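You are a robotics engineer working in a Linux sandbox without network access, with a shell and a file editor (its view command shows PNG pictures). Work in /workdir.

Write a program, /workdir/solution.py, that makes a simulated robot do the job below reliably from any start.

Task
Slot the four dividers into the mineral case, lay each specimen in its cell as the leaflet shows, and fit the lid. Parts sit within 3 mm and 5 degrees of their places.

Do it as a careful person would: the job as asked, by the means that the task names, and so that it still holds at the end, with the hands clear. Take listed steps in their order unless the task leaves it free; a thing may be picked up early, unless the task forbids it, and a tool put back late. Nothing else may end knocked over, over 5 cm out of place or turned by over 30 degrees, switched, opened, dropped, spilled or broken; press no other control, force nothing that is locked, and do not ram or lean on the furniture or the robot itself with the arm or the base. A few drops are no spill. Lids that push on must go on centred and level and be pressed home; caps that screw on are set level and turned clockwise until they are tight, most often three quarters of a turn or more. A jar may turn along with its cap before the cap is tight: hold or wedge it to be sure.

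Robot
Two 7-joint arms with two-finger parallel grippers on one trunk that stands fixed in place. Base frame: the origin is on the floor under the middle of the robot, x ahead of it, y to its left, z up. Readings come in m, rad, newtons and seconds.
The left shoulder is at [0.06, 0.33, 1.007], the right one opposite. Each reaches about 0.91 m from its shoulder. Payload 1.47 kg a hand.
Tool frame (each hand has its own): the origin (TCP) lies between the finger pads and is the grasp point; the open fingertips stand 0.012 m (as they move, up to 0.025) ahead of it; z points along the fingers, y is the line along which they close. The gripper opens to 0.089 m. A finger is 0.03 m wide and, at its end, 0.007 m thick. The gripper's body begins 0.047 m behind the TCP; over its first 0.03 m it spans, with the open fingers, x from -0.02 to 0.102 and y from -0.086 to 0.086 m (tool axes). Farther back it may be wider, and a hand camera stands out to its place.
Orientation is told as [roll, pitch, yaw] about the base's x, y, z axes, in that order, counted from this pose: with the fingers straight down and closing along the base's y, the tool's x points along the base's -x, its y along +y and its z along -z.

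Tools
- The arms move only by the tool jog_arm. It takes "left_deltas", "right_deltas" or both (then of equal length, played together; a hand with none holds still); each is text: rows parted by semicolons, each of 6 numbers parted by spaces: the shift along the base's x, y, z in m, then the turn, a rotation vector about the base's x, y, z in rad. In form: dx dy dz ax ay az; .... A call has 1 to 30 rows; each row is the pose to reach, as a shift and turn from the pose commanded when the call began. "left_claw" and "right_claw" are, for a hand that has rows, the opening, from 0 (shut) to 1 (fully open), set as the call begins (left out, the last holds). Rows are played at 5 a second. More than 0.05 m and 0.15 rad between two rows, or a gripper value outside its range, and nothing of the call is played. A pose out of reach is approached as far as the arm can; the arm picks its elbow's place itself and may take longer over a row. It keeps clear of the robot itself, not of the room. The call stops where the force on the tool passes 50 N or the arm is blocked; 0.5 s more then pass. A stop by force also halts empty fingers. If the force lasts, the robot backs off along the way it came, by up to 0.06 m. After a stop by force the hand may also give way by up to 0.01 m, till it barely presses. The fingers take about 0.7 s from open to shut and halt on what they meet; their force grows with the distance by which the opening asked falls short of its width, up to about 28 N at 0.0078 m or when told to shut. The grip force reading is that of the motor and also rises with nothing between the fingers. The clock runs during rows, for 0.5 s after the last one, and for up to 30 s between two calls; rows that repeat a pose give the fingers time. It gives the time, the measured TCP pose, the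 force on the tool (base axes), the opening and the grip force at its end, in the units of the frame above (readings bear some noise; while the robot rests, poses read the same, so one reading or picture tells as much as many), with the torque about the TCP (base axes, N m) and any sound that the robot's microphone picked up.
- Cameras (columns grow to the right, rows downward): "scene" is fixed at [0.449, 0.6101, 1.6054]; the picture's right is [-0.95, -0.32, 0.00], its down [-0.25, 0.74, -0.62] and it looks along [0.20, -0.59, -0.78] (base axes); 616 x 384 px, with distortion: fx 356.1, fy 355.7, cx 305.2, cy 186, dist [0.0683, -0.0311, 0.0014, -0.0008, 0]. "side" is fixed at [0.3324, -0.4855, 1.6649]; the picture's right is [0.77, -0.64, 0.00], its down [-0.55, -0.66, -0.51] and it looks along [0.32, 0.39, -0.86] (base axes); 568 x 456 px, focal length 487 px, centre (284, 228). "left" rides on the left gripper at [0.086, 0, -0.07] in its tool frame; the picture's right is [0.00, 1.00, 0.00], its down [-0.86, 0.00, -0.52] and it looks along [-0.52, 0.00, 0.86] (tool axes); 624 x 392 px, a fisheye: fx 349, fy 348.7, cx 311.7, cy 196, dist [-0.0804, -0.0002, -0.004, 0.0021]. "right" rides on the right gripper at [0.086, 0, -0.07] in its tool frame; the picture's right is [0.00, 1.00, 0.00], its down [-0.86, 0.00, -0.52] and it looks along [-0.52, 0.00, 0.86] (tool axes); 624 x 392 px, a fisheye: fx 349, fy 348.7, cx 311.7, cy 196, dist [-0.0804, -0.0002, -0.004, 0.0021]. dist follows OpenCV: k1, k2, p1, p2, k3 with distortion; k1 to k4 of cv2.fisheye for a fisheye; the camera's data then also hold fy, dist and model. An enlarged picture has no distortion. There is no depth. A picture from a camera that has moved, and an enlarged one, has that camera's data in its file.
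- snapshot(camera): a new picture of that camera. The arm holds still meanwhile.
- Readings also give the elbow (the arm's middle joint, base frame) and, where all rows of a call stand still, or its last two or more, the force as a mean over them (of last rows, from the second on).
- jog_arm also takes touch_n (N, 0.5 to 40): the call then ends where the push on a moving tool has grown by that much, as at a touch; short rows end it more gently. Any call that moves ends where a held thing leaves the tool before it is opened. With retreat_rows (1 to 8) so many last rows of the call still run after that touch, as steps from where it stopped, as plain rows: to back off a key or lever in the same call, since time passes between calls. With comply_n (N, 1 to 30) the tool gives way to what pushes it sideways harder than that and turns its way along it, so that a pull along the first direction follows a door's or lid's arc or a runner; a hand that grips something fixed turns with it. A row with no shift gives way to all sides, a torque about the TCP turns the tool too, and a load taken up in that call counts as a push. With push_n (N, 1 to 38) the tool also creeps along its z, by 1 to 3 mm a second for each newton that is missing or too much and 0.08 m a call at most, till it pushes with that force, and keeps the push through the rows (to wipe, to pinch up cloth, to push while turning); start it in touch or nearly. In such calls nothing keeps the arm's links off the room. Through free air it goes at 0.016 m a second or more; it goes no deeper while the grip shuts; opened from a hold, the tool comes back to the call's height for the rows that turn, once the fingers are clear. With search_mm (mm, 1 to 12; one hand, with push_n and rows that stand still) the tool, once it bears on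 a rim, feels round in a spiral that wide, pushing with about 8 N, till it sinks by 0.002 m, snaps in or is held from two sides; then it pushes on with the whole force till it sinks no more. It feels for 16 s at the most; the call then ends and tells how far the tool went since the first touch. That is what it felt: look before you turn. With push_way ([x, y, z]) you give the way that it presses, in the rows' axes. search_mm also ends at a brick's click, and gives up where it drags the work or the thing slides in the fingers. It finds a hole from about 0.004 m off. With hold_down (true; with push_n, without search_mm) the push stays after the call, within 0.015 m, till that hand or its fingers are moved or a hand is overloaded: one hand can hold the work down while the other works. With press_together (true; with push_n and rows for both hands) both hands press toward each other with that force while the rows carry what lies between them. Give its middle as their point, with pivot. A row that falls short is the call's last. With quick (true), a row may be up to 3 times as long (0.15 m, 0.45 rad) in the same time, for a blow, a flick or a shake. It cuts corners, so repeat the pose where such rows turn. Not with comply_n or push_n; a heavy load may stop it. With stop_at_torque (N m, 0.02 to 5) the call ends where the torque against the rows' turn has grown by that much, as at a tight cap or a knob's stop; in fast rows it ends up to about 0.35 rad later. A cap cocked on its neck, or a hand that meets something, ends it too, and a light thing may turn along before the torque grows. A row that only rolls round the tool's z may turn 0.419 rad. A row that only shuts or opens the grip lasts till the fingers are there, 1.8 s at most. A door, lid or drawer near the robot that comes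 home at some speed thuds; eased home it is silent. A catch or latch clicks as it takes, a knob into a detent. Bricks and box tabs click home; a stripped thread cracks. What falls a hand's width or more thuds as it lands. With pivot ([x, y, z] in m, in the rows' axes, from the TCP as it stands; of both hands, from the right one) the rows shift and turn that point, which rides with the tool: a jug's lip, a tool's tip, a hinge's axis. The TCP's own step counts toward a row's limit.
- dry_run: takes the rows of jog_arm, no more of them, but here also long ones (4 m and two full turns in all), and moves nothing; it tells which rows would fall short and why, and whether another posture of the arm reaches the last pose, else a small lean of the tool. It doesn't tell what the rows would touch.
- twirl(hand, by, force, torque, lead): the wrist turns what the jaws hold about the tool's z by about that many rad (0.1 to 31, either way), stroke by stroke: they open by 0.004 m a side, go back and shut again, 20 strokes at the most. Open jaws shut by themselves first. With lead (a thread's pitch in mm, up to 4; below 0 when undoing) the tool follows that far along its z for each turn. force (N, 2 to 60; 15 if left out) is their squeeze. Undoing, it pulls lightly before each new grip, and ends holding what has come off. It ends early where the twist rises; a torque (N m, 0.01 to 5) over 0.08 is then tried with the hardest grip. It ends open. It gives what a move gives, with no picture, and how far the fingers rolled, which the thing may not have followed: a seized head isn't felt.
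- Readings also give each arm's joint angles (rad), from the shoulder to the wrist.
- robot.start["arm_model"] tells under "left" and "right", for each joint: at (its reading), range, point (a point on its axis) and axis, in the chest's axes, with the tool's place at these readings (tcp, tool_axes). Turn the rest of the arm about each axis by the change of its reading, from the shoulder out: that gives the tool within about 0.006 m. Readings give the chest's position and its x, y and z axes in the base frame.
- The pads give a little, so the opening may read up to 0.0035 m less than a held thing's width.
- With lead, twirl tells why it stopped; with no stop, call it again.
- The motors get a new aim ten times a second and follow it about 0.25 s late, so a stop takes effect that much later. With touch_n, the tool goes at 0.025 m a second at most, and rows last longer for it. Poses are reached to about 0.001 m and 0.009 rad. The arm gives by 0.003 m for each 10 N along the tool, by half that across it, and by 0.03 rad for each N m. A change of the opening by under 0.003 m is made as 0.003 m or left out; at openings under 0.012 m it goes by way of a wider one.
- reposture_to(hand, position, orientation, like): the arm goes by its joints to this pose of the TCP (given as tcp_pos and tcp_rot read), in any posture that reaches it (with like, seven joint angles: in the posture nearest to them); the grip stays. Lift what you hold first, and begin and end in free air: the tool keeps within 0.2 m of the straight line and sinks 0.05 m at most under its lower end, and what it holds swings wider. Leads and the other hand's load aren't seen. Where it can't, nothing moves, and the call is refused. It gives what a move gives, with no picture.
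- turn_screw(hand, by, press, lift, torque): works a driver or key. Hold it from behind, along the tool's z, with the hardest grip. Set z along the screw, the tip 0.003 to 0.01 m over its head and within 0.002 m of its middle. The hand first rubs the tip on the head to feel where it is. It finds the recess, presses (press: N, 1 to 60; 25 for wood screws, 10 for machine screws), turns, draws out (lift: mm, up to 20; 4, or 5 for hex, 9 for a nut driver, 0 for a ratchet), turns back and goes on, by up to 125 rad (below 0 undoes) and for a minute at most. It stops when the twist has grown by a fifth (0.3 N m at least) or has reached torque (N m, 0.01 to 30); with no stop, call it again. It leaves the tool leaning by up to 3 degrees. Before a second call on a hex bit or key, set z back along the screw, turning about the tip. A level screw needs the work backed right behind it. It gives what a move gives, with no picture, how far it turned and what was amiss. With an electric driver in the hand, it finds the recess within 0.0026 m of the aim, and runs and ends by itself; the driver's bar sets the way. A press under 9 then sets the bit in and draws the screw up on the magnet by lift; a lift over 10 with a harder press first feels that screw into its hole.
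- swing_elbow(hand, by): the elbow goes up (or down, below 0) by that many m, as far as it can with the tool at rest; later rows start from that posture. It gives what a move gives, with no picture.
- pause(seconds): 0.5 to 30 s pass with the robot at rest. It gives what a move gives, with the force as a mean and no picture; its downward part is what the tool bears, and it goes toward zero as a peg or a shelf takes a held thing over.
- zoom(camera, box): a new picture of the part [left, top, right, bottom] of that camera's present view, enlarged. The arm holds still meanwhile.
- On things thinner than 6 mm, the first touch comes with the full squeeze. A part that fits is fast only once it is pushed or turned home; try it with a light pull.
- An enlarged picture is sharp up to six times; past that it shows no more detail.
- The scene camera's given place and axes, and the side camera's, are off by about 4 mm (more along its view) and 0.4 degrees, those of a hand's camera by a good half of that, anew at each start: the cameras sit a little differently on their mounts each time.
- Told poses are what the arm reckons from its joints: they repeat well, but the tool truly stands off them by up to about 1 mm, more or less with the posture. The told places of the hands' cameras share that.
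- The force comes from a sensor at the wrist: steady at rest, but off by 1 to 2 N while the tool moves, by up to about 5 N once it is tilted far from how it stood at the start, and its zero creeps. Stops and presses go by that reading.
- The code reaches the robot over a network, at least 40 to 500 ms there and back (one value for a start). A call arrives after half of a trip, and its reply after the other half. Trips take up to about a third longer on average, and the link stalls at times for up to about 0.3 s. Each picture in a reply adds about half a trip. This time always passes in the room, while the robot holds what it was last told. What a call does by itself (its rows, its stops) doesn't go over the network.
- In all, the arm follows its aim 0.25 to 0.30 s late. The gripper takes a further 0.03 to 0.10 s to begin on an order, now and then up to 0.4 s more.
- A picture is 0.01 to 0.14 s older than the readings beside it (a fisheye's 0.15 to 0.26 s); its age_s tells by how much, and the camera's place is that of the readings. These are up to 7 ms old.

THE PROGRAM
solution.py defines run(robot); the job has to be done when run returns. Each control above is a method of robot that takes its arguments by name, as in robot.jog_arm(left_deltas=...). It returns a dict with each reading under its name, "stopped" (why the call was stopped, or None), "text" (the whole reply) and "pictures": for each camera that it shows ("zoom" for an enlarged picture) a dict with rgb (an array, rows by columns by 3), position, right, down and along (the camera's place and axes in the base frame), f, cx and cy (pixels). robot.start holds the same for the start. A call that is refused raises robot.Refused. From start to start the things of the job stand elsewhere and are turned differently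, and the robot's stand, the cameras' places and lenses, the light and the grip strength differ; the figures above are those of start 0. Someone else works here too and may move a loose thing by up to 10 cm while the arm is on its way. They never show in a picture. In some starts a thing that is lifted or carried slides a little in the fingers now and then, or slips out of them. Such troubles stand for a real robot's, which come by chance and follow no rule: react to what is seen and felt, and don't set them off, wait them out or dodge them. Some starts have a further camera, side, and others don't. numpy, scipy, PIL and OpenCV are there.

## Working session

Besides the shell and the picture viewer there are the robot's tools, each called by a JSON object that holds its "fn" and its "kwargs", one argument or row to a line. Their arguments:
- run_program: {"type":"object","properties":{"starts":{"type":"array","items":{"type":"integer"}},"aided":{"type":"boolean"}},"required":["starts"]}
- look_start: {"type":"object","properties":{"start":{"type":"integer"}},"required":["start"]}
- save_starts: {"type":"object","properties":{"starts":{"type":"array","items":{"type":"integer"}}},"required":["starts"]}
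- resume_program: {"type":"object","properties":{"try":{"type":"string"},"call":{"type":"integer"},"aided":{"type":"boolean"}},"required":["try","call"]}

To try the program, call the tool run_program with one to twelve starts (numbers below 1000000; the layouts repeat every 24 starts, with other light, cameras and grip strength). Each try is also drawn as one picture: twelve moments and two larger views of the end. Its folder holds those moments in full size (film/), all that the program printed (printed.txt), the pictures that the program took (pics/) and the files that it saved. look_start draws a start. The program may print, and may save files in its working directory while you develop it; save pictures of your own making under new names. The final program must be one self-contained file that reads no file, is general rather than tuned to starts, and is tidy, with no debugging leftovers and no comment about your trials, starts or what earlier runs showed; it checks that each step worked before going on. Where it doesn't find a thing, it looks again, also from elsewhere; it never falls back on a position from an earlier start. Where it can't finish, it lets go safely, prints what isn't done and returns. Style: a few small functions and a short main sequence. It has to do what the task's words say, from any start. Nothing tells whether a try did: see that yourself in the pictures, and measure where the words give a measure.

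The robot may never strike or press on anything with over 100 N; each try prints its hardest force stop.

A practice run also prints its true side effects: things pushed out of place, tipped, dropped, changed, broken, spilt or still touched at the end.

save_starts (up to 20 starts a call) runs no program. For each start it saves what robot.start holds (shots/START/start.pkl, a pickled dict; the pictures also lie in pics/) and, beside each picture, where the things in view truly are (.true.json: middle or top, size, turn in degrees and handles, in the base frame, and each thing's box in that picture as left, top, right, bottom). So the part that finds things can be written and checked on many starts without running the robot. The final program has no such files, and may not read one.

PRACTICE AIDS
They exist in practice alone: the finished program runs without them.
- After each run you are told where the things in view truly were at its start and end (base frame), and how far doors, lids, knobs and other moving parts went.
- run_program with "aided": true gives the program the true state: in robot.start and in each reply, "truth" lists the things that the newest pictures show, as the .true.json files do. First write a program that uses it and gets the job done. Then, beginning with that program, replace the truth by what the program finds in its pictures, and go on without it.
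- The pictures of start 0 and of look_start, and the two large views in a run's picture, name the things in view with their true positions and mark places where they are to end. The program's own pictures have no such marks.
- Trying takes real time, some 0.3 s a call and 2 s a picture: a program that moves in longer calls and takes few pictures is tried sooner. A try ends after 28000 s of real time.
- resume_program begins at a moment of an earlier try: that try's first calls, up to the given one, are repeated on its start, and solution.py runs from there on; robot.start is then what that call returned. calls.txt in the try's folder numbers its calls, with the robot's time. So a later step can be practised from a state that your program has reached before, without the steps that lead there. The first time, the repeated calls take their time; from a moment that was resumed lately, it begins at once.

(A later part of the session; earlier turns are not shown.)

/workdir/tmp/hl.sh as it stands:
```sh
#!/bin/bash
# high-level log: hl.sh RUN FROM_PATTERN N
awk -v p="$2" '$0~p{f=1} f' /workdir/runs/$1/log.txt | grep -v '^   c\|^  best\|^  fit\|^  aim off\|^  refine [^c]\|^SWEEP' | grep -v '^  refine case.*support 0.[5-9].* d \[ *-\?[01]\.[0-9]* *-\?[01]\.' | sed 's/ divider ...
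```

```bash
cd /workdir; tmp/hl.sh 025_start30 "^MEAS" 70 | cut -c1-150; echo; tmp/hl.sh 027_start64 "^MEAS" 40 | cut -c1-150
```

```text
MEASURE left short True [824.1 -213.1 753. ] yaw -90.1 tilt 78.1 TRUE [0.825, -0.214, 0.754] yaw 0.0 tilt 68
ROUTE left short right REST [0.637 0. 0.87 ] cost 1095.0 w 24.0+15.7 take [-1.57 -0.12 0. ] hold [-3.14 -0. 0.79]
 feel 2N left 23.4
RAKE left short [812.3 -163.1 753. ] yaw -90.1 tilt 78.1
MEASURE left short True [830.2 -195.7 750.8] yaw -88.6 tilt 90.2 TRUE [0.83, -0.196, 0.75] yaw 1.0 tilt 90
ROUTE left short right REST [0.637 0. 0.87 ] cost 1043.8 w 24.0+11.5 take [1.6 0.09 0.01] hold [-0. 0. 0.79]
 feel 2N left 24.0
RAKE left short [812.6 -145.7 750.8] yaw -88.6 tilt 90.2
MEASURE left short True [830.3 -170. 750.6] yaw -86.2 tilt 90.2 TRUE [0.83, -0.17, 0.75] yaw 4.0 tilt 90
ROUTE left short right REST [0.637 0. 0.87 ] cost 1049.4 w 24.0+16.0 take [-1.51 0.09 0.01] hold [3.14 0. 0.79]
 feel 2N left 24.1
RAKE left short [815.6 -120. 750.6] yaw -86.2 tilt 90.2
MEASURE left short True [827.9 -135.3 750.7] yaw -83.6 tilt 90.3 TRUE [0.828, -0.136, 0.75] yaw 6.0 tilt 90
ROUTE left short right REST [0.637 0. 0.87 ] cost 1055.1 w 24.0+14.4 take [1.68 0.09 0.01] hold [0. -0. 0.79]
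 feel 2N left 24.0
RAKE left short [819.1 -85.3 750.7] yaw -83.6 tilt 90.3
MEASURE left short True [824.4 -101.7 750.4] yaw -83.5 tilt 90.4 TRUE [0.825, -0.102, 0.75] yaw 6.0 tilt 90
ROUTE left short right REST [0.637 0. 0.87 ] cost 1056.9 w 24.0+16.0 take [1.69 0.09 0.04] hold [-0.01 0.03 0.79]
 feel 2N left 24.3
RAKE left short [818.5 -69.4 750.4] yaw -83.5 tilt 90.4
MEASURE left short True [822.3 -80.1 750.6] yaw -83.4 tilt 90.3 TRUE [0.822, -0.08, 0.75] yaw 7.0 tilt 90
ROUTE left short left REST [0.637 0. 0.87 ] cost 1056.6 w 24.0+16.0 take [-1.47 0.14 -0.39] hold [0.17 0.44 -0.74]
 feel 2N left 24.4
RAKE left short [819.3 -30.1 750.6] yaw -83.4 tilt 90.3
MEASURE left short True [823. -51.8 750.7] yaw -83.5 tilt 90.4 TRUE [0.823, -0.052, 0.75] yaw 6.0 tilt 90
ROUTE left short left REST [0.637 0. 0.87 ] cost 1048.8 w 24.0+11.4 take [-1.48 0.14 -0.39] hold [0.17 0.44 -0.74]
 feel 2N left 23.4
RAKE left short [817.2 -66.5 750.7] yaw -83.5 tilt 90.4
MEASURE left short True [818.7 -63.5 750.8] yaw -82.8 tilt 90.4 TRUE [0.819, -0.064, 0.75] yaw 7.0 tilt 90
ROUTE left short left REST [0.637 0. 0.87 ] cost 1046.5 w 24.0+15.9 take [1.68 0.14 -0.38] hold [-2.98 0.44 -0.74]
 feel 2N left 24.1
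RAKE left short [818.7 -69.4 750.8] yaw -82.8 tilt 90.4
MEASURE left short True [819.1 -68.7 750.8] yaw -82.3 tilt 90.3 TRUE [0.819, -0.069, 0.75] yaw 8.0 tilt 90
ROUTE left short left REST [0.637 0. 0.87 ] cost 1047.2 w 24.0+15.3 take [1.69 0.14 -0.38] hold [-2.98 0.44 -0.74]
 feel 2N left 24.2
RAKE left short [801.5 -18.7 750.8] yaw -82.3 tilt 90.3
MEASURE left short True [814.8 -41.1 750.6] yaw -82.1 tilt 90.3 TRUE [0.815, -0.041, 0.75] yaw 8.0 tilt 90
ROUTE left short left REST [0.637 0. 0.87 ] cost 1037.8 w 24.0+14.3 take [-1.45 0.14 -0.33] hold [0.14 0.38 -0.75]
 feel 2N left 23.5
RAKE left short [820.7 -70.5 750.6] yaw -82.1 tilt 90.3
MEASURE left short True [820.8 -64.6 750.4] yaw -82.0 tilt 90.4 TRUE [0.821, -0.065, 0.75] yaw 8.0 tilt 90
ROUTE left short left REST [0.637 0. 0.87 ] cost 1046.6 w 24.0+16.0 take [1.69 0.15 -0.38] hold [-2.98 0.44 -0.74]
 feel 2N left 24.5
RAKE left short [820.8 -70.5 750.4] yaw -82.0 tilt 90.4
MEASURE left short True [820.6 -70.3 750.5] yaw -81.9 tilt 90.3 TRUE [0.821, -0.071, 0.75] yaw 8.0 tilt 90
ROUTE left short left REST [0.637 0. 0.87 ] cost 1047.8 w 24.0+10.6 take [1.69 0.15 -0.38] hold [-2.97 0.44 -0.74]
 feel 2N left 24.3
RAKE left short [820.6 -70.3 750.5] yaw -81.9 tilt 90.3
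MEASURE left short True [820.5 -70.6 750.6] yaw -81.8 tilt 90.4 TRUE [0.821, -0.071, 0.75] yaw 8.0 tilt 90
ROUTE left short left REST [0.637 0. 0.87 ] cost 1047.7 w 24.0+9.3 take [1.69 0.15 -0.38] hold [-2.97 0.44 -0.74]
 feel 2N left 24.3
RAKE left short [820.5 -70.6 750.6] yaw -81.8 tilt 90.4
MEASURE left short True [820. -70.6 750.5] yaw -81.7 tilt 90.3 TRUE [0.82, -0.071, 0.75] yaw 8.0 tilt 90
ROUTE left short left REST [0.637 0. 0.87 ] cost 1046.9 w 24.0+14.5 take [-1.45 0.15 -0.38] hold [0.17 0.44 -0.74]
 feel 2N left 24.4
RAKE left short [820. -70.6 750.5] yaw -81.7 tilt 90.3
MEASURE left short True [820.1 -70.6 750.7] yaw -81.6 tilt 90.3 TRUE [0.82, -0.071, 0.75] yaw 8.0 tilt 90
ROUTE left short left REST [0.637 0. 0.87 ] cost 1047.0 w 24.0+13.7 take [1.7 0.15 -0.38] hold [-2.98 0.44 -0.74]
 feel 2N left 24.1
RAKE left short [820.1 -70.6 750.7] yaw -81.6 tilt 90.3
MEASURE left short True [819.9 -70.6 750.7] yaw -81.6 tilt 90.4 TRUE [0.82, -0.071, 0.75] yaw 8.0 tilt 90
ROUTE left short left REST [0.637 0. 0.87 ] cost 1046.3 w 24.0+15.8 take [-1.44 0.15 -0.37] hold [0.16 0.43 -0.74]
 feel 2N left 24.0
RAKE left short [819.9 -70.6 750.7] yaw -81.6 tilt 90.4
INSTALL left short False call 201 t 1370
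>> left short False

MEASURE left short True [819.5 -323.5 774.1] yaw -71.0 tilt 80.7 TRUE [0.819, -0.324, 0.774] yaw 31.0 tilt 80
ROUTE left short right REST [0.682 0. 0.87 ] cost 1058.6 w 24.0+14.4 take [-1.02 -0.08 -0.01] hold [-3.06 -0.22 0.77]
 feel 2N left 17.5
RAKE left short [769.5 -349.9 774.1] yaw -71.0 tilt 80.7
MEASURE left short True [818.7 -334.5 773.2] yaw -65.7 tilt 76.0 TRUE [0.819, -0.335, 0.773] yaw 34.0 tilt 75
ROUTE left short right REST [0.682 0. 0.87 ] cost 1066.7 w 24.0+10.2 take [2.2 -0.12 -0.11] hold [0.1 -0.26 0.77]
 feel 2N left 16.9
RAKE left short [768.7 -349.2 773.2] yaw -65.7 tilt 76.0
MEASURE left short True [817.4 -334.5 771.8] yaw -65.2 tilt 84.9 TRUE [0.818, -0.336, 0.773] yaw 36.0 tilt 74
ROUTE left short right REST [0.622 0.006 0.751] cost 11.3 w 24.0+11.0 take [-0.92 0.07 -0.18] hold [-0. 0.4 -0. ]
 feel 3N left 0.1
TAKE left short True width 23.9 (24.0)
 feel 2N left 5.0
CARRY left short off [-103.5 116.5 -15.8] mm [90.1 0.2 0.3] deg
MEASURE left short True [623.1 5.8 749.8] yaw 0.2 tilt 89.7 TRUE [0.623, 0.006, 0.75] yaw 90.0 tilt 90
ROUTE left short left REST [0.682 0. 0.87 ] cost 4.1 w 24.0+14.8 take [0. -0. -0.] hold [-0. -0. -0.79]
 feel 3N left 0.4
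TAKE left short True width 23.9 (24.0)
CARRY left short off [-43.5 109.7 101.4] mm [45.3 0. -0.3] deg
ROUTE left short right seat cost 3.9 w 4.0+16.0 take [-0.07 0.17 0.78] hold [-0. 0.16 -0. ]
 feel 3N left 0.8
TAKE left short True width 4.2 (4.0)
 refine case [720.9 -144.9 748.1] yaw -0.6 tilt 0.0 support 0.86 d [-4.7 -0.7 0.1] [0. -0. -0.6]
SIGHT left short True [724.5 -110.1 814.9] yaw -0.0 tilt 0.2 TRUE [0.725, -0.111, 0.815] yaw 90.0 tilt 0
 feel 2N left 3.1
 feel 6N left 7.8
CARRY left short off [0.6 0.1 -0.2] mm [0.1 -0.1 0. ] deg
MEASURE left short True [722. -110.9 768.6] yaw -0.7 tilt 0.8 TRUE [0.722, -0.112, 0.768] yaw 89.0 tilt 0 off [0.5 -0. 0.1] mm [0.8 0. -0. ] deg
INSTALL left short True call 88 t 733
>> left short True
```

```bash
cd /workdir && ls && wc -l src/*.py && cat build.sh dev.sh && cat src/head.py src/consts.py
```

```text
build.sh
dev.sh
old
pics
runs
shots
solution.py
src
start0
tmp
  191 src/arm.py
   17 src/consts.py
   98 src/geom.py
   18 src/head.py
  429 src/job.py
  337 src/kit.py
   40 src/stones.py
  201 src/view.py
 1331 total
#!/bin/bash
cd /workdir; cat "$@" > solution.py; python3 -c "import ast;ast.parse(open('solution.py').read())"
#!/bin/bash
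cd /workdir; ./build.sh src/{head,consts,stones,geom,view,kit,arm}.py tmp/dev.py src/job.py tmp/dev2.py "$@"
"""Fit the dividers, the specimens and the lid into the mineral case.

Every part goes the same way: it is found and measured with the hand cameras, gripped, measured again
in the hand, lowered by touch and looked at in its place. Lengths are in m, poses are 4x4 matrices.
"""
from collections import namedtuple
from contextlib import suppress
from copy import copy
from functools import partial
from itertools import product

import cv2
import numpy as np
from numpy.linalg import inv, norm
from scipy.ndimage import distance_transform_edt, uniform_filter1d
from scipy.optimize import least_squares
from scipy.spatial import ConvexHull
from scipy.spatial.transform import Rotation

UP = np.array([0, 0, 1.0])
DOWN = np.diag([1.0, -1, -1, 1])
OPEN = 0.089                  # the gripper's full opening
BOARD = 0.748                 # height of the craft board's top; the table is 8 mm lower
FLOOR, RIM = 0.0085, 0.039    # the case's floor and rim above the board
WARM = np.array([2, 0, -2.0])  # the step in log colour from the board or the table to wood
BRIGHT, YELLOW = np.array([1.3, 1.3, 1.3]), np.array([1, 4, -5.0])
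HOPELESS = 100                 # the cost of a move that can't be made
RANDOM = np.random.default_rng(0)

COLOURS = {
    "board": (87, 97, 115), "table": (157, 150, 149), "lining": (235, 224, 200), "frame": (150, 105, 85),
    "quartz": (240, 236, 232), "malachite": (85, 160, 108), "jasper": (205, 85, 68), "amethyst": (170, 115, 195),
    "sulphur": (238, 222, 90), "sodalite": (105, 120, 190), "calcite": (245, 190, 115), "obsidian": (60, 55, 52),
    "rhodonite": (242, 155, 176)}
PALE = ("lining", "quartz", "calcite", "sulphur")  # what the dividers and the case's lining can look like
```

```bash
cd /workdir && cat src/job.py
```

```text
# ---------------------------------------------------------------- the job

Move = namedtuple("Move", "cost arm goal take hold width opening")


def crowding(T, widths, spare, solids):
    """The cost of tool poses at which the hand comes close to the solids, as it holds a part or is open by so much more."""
    shut = backed(T, tip(widths) - tip(widths + spare))
    gaps = np.minimum(clearance(hand(shut, widths), solids), clearance(hand(T, widths + spare), solids))
    return 0.3 * (np.maximum(0.003 - gaps, 0) / 0.001) ** 2 + HOPELESS * (gaps < -0.0013)


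class Job:
    """The robot's two arms and what they know of the things on the table."""

    def __init__(self, robot):
        self.arms = [Arm(robot, "left"), Arm(robot, "right")]
        self.board, self.case, self.lid = Board(), Case(), Lid()
        self.dividers = [Divider("far long divider", 0.207, (0.03, 0), np.pi / 2),
                         Divider("near long divider", 0.207, (-0.03, 0), np.pi / 2),
                         Divider("left short divider", 0.183, (0, 0.034), 0),
                         Divider("right short divider", 0.183, (0, -0.034), 0)]
        self.specimens = [Specimen(name, self.case) for name in SPECIMENS]
        self.things = [self.case, self.lid, *self.dividers, *self.specimens]
        self.holders, self.done, self.sweeps, self.misses = [], set(), 0, 0
        self.anchor, self.case_known = np.eye(4), False  # the case's last sure pose, and whether that still holds

    def other(self, arm):
        return self.arms[arm is self.arms[0]]

    def use(self, arm):
        """Get the other arm out of this one's way, unless it holds something."""
        if not self.other(arm).load:
            self.other(arm).park()
        return arm

    def busy(self, but=None):
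        """The solids of an arm that holds something."""
        return [body for arm in self.arms if arm.load and arm is not but for body in arm.bodies()]

    def solids(self, but=None):
        return [body for thing in [self.board, *self.things] if thing is not but for body in thing.bodies()] + self.holders

    def upon(self, part, views, alone=False):
        """The views without what hides a part, or without all other things; nothing lies over the lid."""
        screens = [body for thing in self.things if part not in (thing, self.lid) for body in thing.screens()]
        return [view.past(screens, None if alone else np.vstack(part.bodies())) for view in views]

    def inside(self, T):
        return T is not None and (abs(inv(self.anchor) @ T)[:3, 3] < (0.1, 0.11, 0.07)).all()

    # finding things

    def sweep(self):
        """Look down on the whole table, from other places each time."""
        views, shift = [], (0, 0.06, -0.06)[self.sweeps % 3]
        self.sweeps += 1
        for arm in sorted(self.arms, key=lambda arm: arm.parked):
            for y in (0.46, 0.26, 0.07)[::1 if arm.parked else -1]:
                point = np.array([0.645 + shift, (y + shift / 2) * arm.sign, BOARD])
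                T = tool_pose(point, -8 * shift * arm.sign, (0.42 + 2 * max(shift, 0), 0))
                self.use(arm).travel(arm.facing(T, point, 0.36), width=OPEN)
                views.append(arm.look(point, 1.0))
        return views

    def spot(self, part, chart, near=None, wrong=()):
        """Give a part the pose at which the chart shows it best, rather near its last one and not under other things."""
        twins = [body for thing in self.dividers if thing is not part and part in self.dividers for body in thing.bodies()]
        others = [body for thing in self.things if thing is not part for body in thing.bodies()]
        chance = chart.under([put(self.board.pose, self.board.area)]) * (1 - 0.6 * chart.under(others))
        if near is not None:
            chance /= 1 + (norm(chart.cells - near[:3, 3], axis=2) / 0.3) ** 2
        part.pose = chart.find(part, chance * (1 - chart.under([*twins, *wrong])))

    def survey(self):
        """Find roughly where everything lies."""
        views = self.sweep()
        chart = Chart(views)
        self.board.pose = chart.find(self.board, 1)
        self.board.pose, _ = self.board.measure(self.upon(self.board, views))
        for thing in self.things:
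            self.spot(thing, chart)
        self.holders = [block for divider in self.dividers if divider.pose is not None for block in divider.holders()]

    def nearest(self, part):
        """The arm that is to look at a part; for the case, either will do."""
        return min(self.arms, key=lambda arm: norm(part.pose[:3, 3] - arm.shoulder) + 0.15 * self.inside(part.pose) * arm.parked)

    def views(self, part, arm, count=3):
        """Look at a part from all round."""
        point, views = part.pose[:3, 3], []
        sides = np.arctan2(part.pose[1, 0], part.pose[0, 0]) + np.pi * (0.5 + (2 * np.arange(count) + self.misses) / count)
        poses = [arm.vantage(point, part.distance, side, part.zenith, self.solids()) for side in sides]
        poses.sort(key=lambda T: wrap(attitude(T)[0] - arm.bearing(point)), reverse=arm.sign * arm.joints[6] > 0)
        for T in poses:
            self.use(arm).travel(T, width=OPEN)
            views.append(arm.look(point, part.span))
        return views

    def measure(self, part):
        """Measure a part near where it was last seen, and the case if it lies in it; tells whether it is there."""
        if part.pose is None:
            return False
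        arm = self.nearest(part)
        views = self.views(part, arm)
        if part is not self.case and self.inside(part.pose):
            self.follow_case(arm)
        last, (part.pose, _) = part.pose, part.measure(self.upon(part, views, part in self.dividers))
        part.pose, support = part.measure(self.upon(part, views), [part.pose])
        if support < part.proof:
            part.pose, self.misses = last, self.misses + 1
        elif part is self.case:
            self.settle(part.pose)
        return support >= part.proof

    def settle(self, T):
        """Note a new pose of the case; what lies in it goes along."""
        T = pose([*T[:2, 3], BOARD], yaw_of(T) * UP)
        for thing in self.things:
            if self.inside(thing.pose):
                thing.pose = T @ inv(self.anchor) @ thing.pose
        self.case.pose, self.anchor, self.case_known = T, T, True

    def follow_case(self, arm):
        """Bring the case's pose up to date from where an arm stands; gives the views."""
        views = [arm.look(), arm.look(self.case.pose[:3, 3], 0.34)]
        T, support = self.case.refine(self.upon(self.case, views), (0.003, 0.003, 0.0003, 0.001, 0.001, 0.01))
        self.case_known = support > 0.4
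        if self.case_known:
            self.settle(T)
        return views

    def locate(self, part):
        """Measure a part, and search the table for it if it is not where it was."""
        for _ in range(4):
            if self.measure(part):
                return True
            if part is not self.case and not self.case_known and self.locate(self.case):
                continue
            last, chart, wrong = part.pose, Chart(self.sweep()), []
            for near in (last, None):
                self.spot(part, chart, near, wrong)
                if self.measure(part):
                    return True
                wrong += part.bodies()
            part.pose = last
        return False

    def calibrate(self, arm):
        """Find how the camera truly sits on the hand, from views of the case that have to agree."""
        if self.case.pose is None:
            return False
        fits = [(view.camera, *self.case.measure([view])) for view in self.upon(self.case, self.views(self.case, arm, 5))]
        fits = [(camera, T) for camera, T, support in fits if support > 0.7]
        if len(fits) < 4:
            return False
        corners, start = box((0.15, 0.15, 0)), pose([*fits[0][1][:2, 3], BOARD], yaw_of(fits[0][1]) * UP)

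        def misses(x):
            level = put(start @ pose([*x[6:8], 0], x[8] * UP), corners)
            seen = [put(camera @ pose(x[:3], x[3:6]) @ inv(camera) @ T, corners) - level for camera, T in fits]
            return np.r_[np.ravel(seen), 0.2 * x[:6]]
        x = least_squares(misses, np.zeros(9)).x
        if misses(x).std() < 0.001:
            arm.mount = arm.mount @ pose(x[:3], x[3:6])
            self.settle(start @ pose([*x[6:8], 0], x[8] * UP))
        return misses(x).std() < 0.001

    def prepare(self):
        """Get to know the table and both cameras; tells whether that worked."""
        self.survey()
        return all(self.calibrate(arm) or self.locate(self.case) and self.calibrate(arm)
                   for arm in sorted(self.arms, key=lambda arm: arm.parked))

    # choosing how to move a part

    def judge(self, part, start, goal, arm, kind, shares):
        """The moves from one pose of a part to another that these shares stand for, with their costs."""
        grips, solids = kind(start, shares), self.solids(part)
        first, last, spare = start @ grips.take, goal @ grips.hold, 0.003 + 0.013 * shares[:, -1]
        room = np.min([arm.room(nudge(T, rise * UP)) for T in (first, last) for rise in (0, 0.06)], axis=0)
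        costs = grips.cost + 60 * np.maximum(0.015 - room, 0) + 0.005 / spare + 0.2 * arm.parked
        costs += 0.1 * norm(turn_of(goal @ inv(start)))
        costs += sum(2 * (1 + T[:, 2, 2]) + 5 * T[:, 2, 1] ** 2 for T in (first, last)) + (room < 0.002) * 1e3 * (1 - room)
        able = costs < 1e3
        costs[able] += crowding(first[able], grips.width[able], spare[able], solids + self.busy())
        costs[able] += crowding(last[able], grips.width[able], part.release, solids)
        return Move(costs, arm, goal, grips.take, grips.hold, grips.width, grips.width + spare)

    def plan(self, part, start, goals, arms=None, kind=None):
        """The best way for one of the free arms to bring a part from a pose to one of the goals."""
        moves, kind = [], kind or part.grips
        for arm, goal in product(arms or [arm for arm in self.arms if not arm.load], goals):
            best = search(lambda shares: self.judge(part, start, goal, arm, kind, shares).cost, 6)
            cost, _, _, *grip = self.judge(part, start, goal, arm, kind, best)
            moves.append(Move(cost[0], arm, goal, *(value[0] for value in grip)))
        return min(moves, key=lambda move: move.cost)

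    def offer(self, part, start):
        """The best way to hold up a fallen divider by its edges, so that the other hand can take it by its faces."""
        point = (self.board.pose[0, 3] - 0.05, 0, 0.87)
        return min((self.plan(part, start, pose(point, (arm.sign * np.pi / 4, 0, 0)) @ pose(turn=(0 * UP, np.pi * UP)), [arm])
                    for arm in self.arms), key=lambda move: move.cost)

    def onward(self, part, start):
        """The best move from a pose toward a part's place."""
        if isinstance(part, Divider) and abs(start[2, 2]) < 0.55:
            return self.offer(part, start)
        return self.plan(part, start, self.case.pose @ part.places)

    def rests(self, part, turn, near):
        """A few free places on the board for a part that is turned so, near a point."""
        spots, depth = put(self.board.pose, box((0.26, 0.7, 0), step=0.02)), put(turn, part.solids[0])[:, 2].min()
        spots = spots[np.argsort(norm(spots - near, axis=1))]
        free = clearance(spots[:, None] + part.footprint(turn, part.elbowroom), self.solids(part)) > 0.008
        return [nudge(turn, spot - depth * UP) for spot in spots[free][RANDOM.integers(4):36:12]]

    def route(self, part):
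        """The next move for a part: toward its place, or else to a rest from where that is easier, or to any rest."""
        choice = direct = self.onward(part, part.pose)
        if direct.cost < part.easy or self.busy():
            return direct
        turned, up = pose(turn=turn_of(part.pose)), part.pose[2, :3]
        for stance, share in product(part.stances(up), (1, 0.5, 0)):
            turn = nudge(turned, turn=Rotation.align_vectors(UP, put(turned, stance))[0].as_rotvec())
            turn = nudge(turn, turn=share * min(wrap(yaw_of(self.case.pose @ part.places) - yaw_of(turn)), key=abs) * UP)
            for rest in self.rests(part, turn, (0.5, 0, 0)):
                move = self.plan(part, part.pose, [rest])
                if move.cost < min(direct.cost - 1, 20):
                    if up[2] + 0.1 < stance[2] < 1 or self.onward(part, rest).cost < min(direct.cost - 1.5, 20):
                        return move
                    if direct.cost < 2 * part.easy:
                        return direct
                    if choice.cost > HOPELESS:
                        choice = move
        return choice

    def aim(self, arm, goal):
        """The tool pose that sets the held part on a goal, or a little beside it where that frees the fingers."""
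        part, solids = arm.load, self.solids(arm.load)

        def poses(shares):
            offsets = (2 * shares - 1) * part.leeway
            return goal @ pose(offsets[:, :3], offsets[:, 3:]) @ inv(arm.grip)

        def cost(shares):
            T = poses(shares)
            return 12 * norm(shares - 0.5, axis=1) ** 2 + crowding(T, arm.width, part.release, solids) + HOPELESS * (arm.room(T) < -0.003)
        best = search(cost, 6, 200)
        return poses(best)[0] if cost(best)[0] < HOPELESS else None

    # moving a part

    def take(self, part, move):
        """Grip a part, on the table or in the other hand; tells whether it is held."""
        arm, giver = self.use(move.arm), self.other(move.arm)
        if not arm.travel(backed(part.pose @ move.take, 0.1 if giver.load else 0.05), width=move.opening):
            return False
        if not giver.load:
            views = self.upon(part, [arm.look(part.pose[:3, 3], part.span)])
            T, support = part.refine(views, (0.002, 0.002, 0.0005, 0.005, 0.005, 0.02))
            if support < part.glimpse:
                return False
            part.pose = T
        goal = part.pose @ move.take
        arm.move(backed(goal, 0.04))
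        if arm.feel(goal, 3.0, 0.003) < 0.003 or arm.feel(goal, 3.0) < 0.003:
            arm.open_to(0)
            if -0.002 < arm.width - move.width < 0.0015:
                slip = inv(arm.pose) @ goal
                arm.load, arm.grip = part, pose(slip[:3, 3] * (1, 0, 1), turn_of(slip) * (0, 1, 0)) @ inv(move.hold)
        if not arm.load:
            arm.let_go(move.opening - arm.width)
        if giver.load:
            giver.open_to(0)
        if giver.load and arm.load:
            giver.let_go(0.016, 0.1)
        return arm.load is not None

    def spotter(self, arm):
        """A view of a held divider from the other hand, set right by the case; its own hand sees only its edge."""
        eye, point = self.other(arm), arm.load.pose[:3, 3] - 0.02 * UP
        azimuth = -eye.sign * (0.4 + abs(arm.load.pose[0, 0]))
        eye.travel(eye.vantage(point, 0.4, azimuth, 0.85, self.solids() + self.busy()), width=OPEN)
        view = eye.look(point, 0.3).past(arm.bodies()[:-1], point[None])
        T, support = self.case.refine(self.upon(self.case, [view]), (0.003, 0.003, 0.003, 0.002, 0.002, 0.004))
        if support > 0.5:
            view.camera = self.case.pose @ inv(T) @ view.camera
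        return view

    def sight(self, arm):
        """Measure the case under a hand and how its part lies in the fingers; tells whether both were seen."""
        part, views = arm.load, self.follow_case(arm)
        if not self.case_known:
            return False
        if part is not self.lid:
            views = [self.spotter(arm) if isinstance(part, Divider) else arm.look(part.pose[:3, 3], 0.07)]
        slides = [pose(drop * UP, (0, tilt, 0)) for drop in (0, 0.003, 0.006) for tilt in sorted(0.03 * np.arange(-4, 5), key=abs)]
        T, support = part.best(self.upon(part, views), arm.pose @ np.array(slides) @ arm.grip, part.slide, part.marks)
        if support > part.glimpse:
            part.pose, arm.grip = T, inv(arm.pose) @ T
        return support > part.glimpse

    def lower(self, arm, end, seating):
        """Lower the held part by touch and let it go. Where it catches, it is tried a little aside."""
        part = arm.load
        for tap in range(6 if seating else 1):
            aside = nudge(end, put(pose(turn=RANDOM.uniform(0, 2 * np.pi) * UP), (0.0004 * np.sqrt(tap), 0, 0)))
            if not (arm.load and arm.move(arm.over(aside, RIM + 0.004))):
                return
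            left = arm.feel(nudge(aside, -0.003 * UP), 2.0) - 0.003
            if arm.load and seating and left < part.lead:
                left = arm.feel(nudge(aside, -0.008 * UP), part.press, 0.001) - 0.008
            if left < (max(0.0025, part.lead / 3) if seating else 0.01) or not arm.load:
                arm.let_go(part.release)

    def lay(self, arm, goal):
        """Carry the held part to a goal and set it down there; tells whether it is out of the hand."""
        seating, place = self.inside(goal), inv(self.case.pose) @ goal
        for _ in range(4 if seating else 2):
            end = self.aim(arm, self.case.pose @ place) if arm.load else None
            if end is None:
                break
            self.use(arm).move(arm.over(arm.aim), arm.over(end))
            if arm.load and seating:
                end = self.aim(arm, self.case.pose @ place) if self.sight(arm) else None
            if end is None:
                break
            self.lower(arm, end, seating)
        return not arm.load

    def put_down(self, arm, home=None):
        """Free a hand of its part: back where it lay, or on a free place, or else right where it is."""
        goals = [] if home is None or self.inside(home) or home[2, 3] > 0.85 else [home]
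        if not any(self.lay(arm, goal) for goal in goals + self.rests(arm.load, pose(turn=turn_of(arm.load.pose)), arm.pose[:3, 3] - (0.1, 0, 0))):
            arm.feel(nudge(arm.aim, (BOARD - arm.aim[2, 3]) * UP), 2.0)
            arm.let_go(0.01)

    def carry(self, part, move):
        """Make a move; a part that is to change hands stays held. Where it can't be taken, its neighbours are measured."""
        arm, home = move.arm, part.pose
        if self.take(part, move):
            if move.goal[2, 3] > 0.85:
                arm.travel(move.goal @ inv(arm.grip))
            elif not self.lay(arm, move.goal):
                self.put_down(arm, home)
        elif not self.busy():
            for other in self.specimens:
                if other is not part and other.pose is not None and apart(other.pose, home)[0] < 0.075:
                    self.measure(other)

    def tow(self, part, handle):
        """The best straight way to draw a piece of a part into more room and easier reach: its worth, top and shift."""
        shifts, middle, low = box((0.1, 0.1, 0), step=0.003), handle.mean(0), handle[:, 2].min() + 0.003
        ways = np.r_[middle[:2], low] + np.multiply.outer(np.linspace(0, 1, 15), shifts)
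        room = clearance(ways[..., None, :], [solid for solid in self.solids(part) if solid[:, 2].max() > low], 0.035)
        worth = room[-1] - 0.15 * norm(ways[-1] - (0.6, 0, low), axis=1) - (room < room[0] - 0.002).any(0)
        return worth.max() + RANDOM.normal(0, 0.005), np.r_[middle[:2], handle[:, 2].max()], shifts[worth.argmax()]

    def rake(self, part):
        """Press lightly on a part that can't be gripped where it lies, and draw it along."""
        _, top, shift = max(self.tow(part, put(part.pose, handle)) for handle in part.handles())
        move = self.plan(part, part.pose, [nudge(part.pose, shift)], kind=partial(presses, top))
        arm, start = move.arm, part.pose @ move.take
        if move.cost < HOPELESS and self.use(arm).travel(nudge(start, 0.02 * UP), width=0):
            arm.feel(nudge(start, -0.025 * UP), 1.5)
            arm.move(nudge(arm.aim, shift), pace=0.1, push_n=3, push_way=[0, 0, -1])
            arm.move(nudge(arm.aim, 0.05 * UP), pace=0.2)
            part.pose = move.goal

    def in_place(self, part, share):
        """Whether a part is where it belongs, within this share of the tolerance; it can't lie too low."""
        for goal in self.case.pose @ part.places:
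            off = inv(goal) @ part.pose
            off[2, 3] = max(off[2, 3], 0)
            shift, corner = off[:3, 3] * part.play, (put(off, part.solids[0]) - part.solids[0]) * part.play
            if max(norm(shift) / 0.003, norm(turn_of(off)) / np.radians(5), norm(corner, axis=1).max() / 0.004) < share:
                return True
        return False

    def seat(self, part):
        """Note that a part is in its place. A divider's slots leave it no play, and a specimen covers its label."""
        self.done.add(part)
        if part in self.dividers:
            part.pose = min(self.case.pose @ part.places, key=lambda T: apart(T, part.pose)[1])
        if part in self.specimens:
            self.case.show(part.name, put(inv(self.case.pose), part.bodies()[0]))

    def install(self, part):
        """Bring a part to its place and see that it is there."""
        self.done.discard(part)
        for attempt in range(16):
            if not self.busy() and not (self.locate(part) and (self.case_known or self.locate(self.case))):
                return False
            if self.in_place(part, 0.85 if attempt < 6 else 1.0):
                self.seat(part)
                return True
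            move = self.route(part)
            if move.cost < (HOPELESS if attempt % 2 else 25):
                self.carry(part, move)
            elif self.busy():
                self.put_down(self.other(move.arm))
            else:
                self.rake(part)
        return False

    def finish(self):
        """Free both hands and take them away from the table."""
        for arm in self.arms:
            if arm.load:
                self.put_down(arm)
        for arm in self.arms:
            arm.park()


def run(robot):
    job = Job(robot)
    contents = job.dividers + job.specimens
    steps = contents + contents + [job.lid]  # the contents are looked over once more before the lid goes on
    try:
        if job.prepare():
            all(job.install(part) for part in steps)
    except robot.Refused as refusal:
        print("The robot refused a call:", refusal)
    job.finish()
    missing = [part.name for part in contents + [job.lid] if part not in job.done]
    print("Not in place: " + ", ".join(missing) if missing else "The case is fitted, filled and closed.")
```

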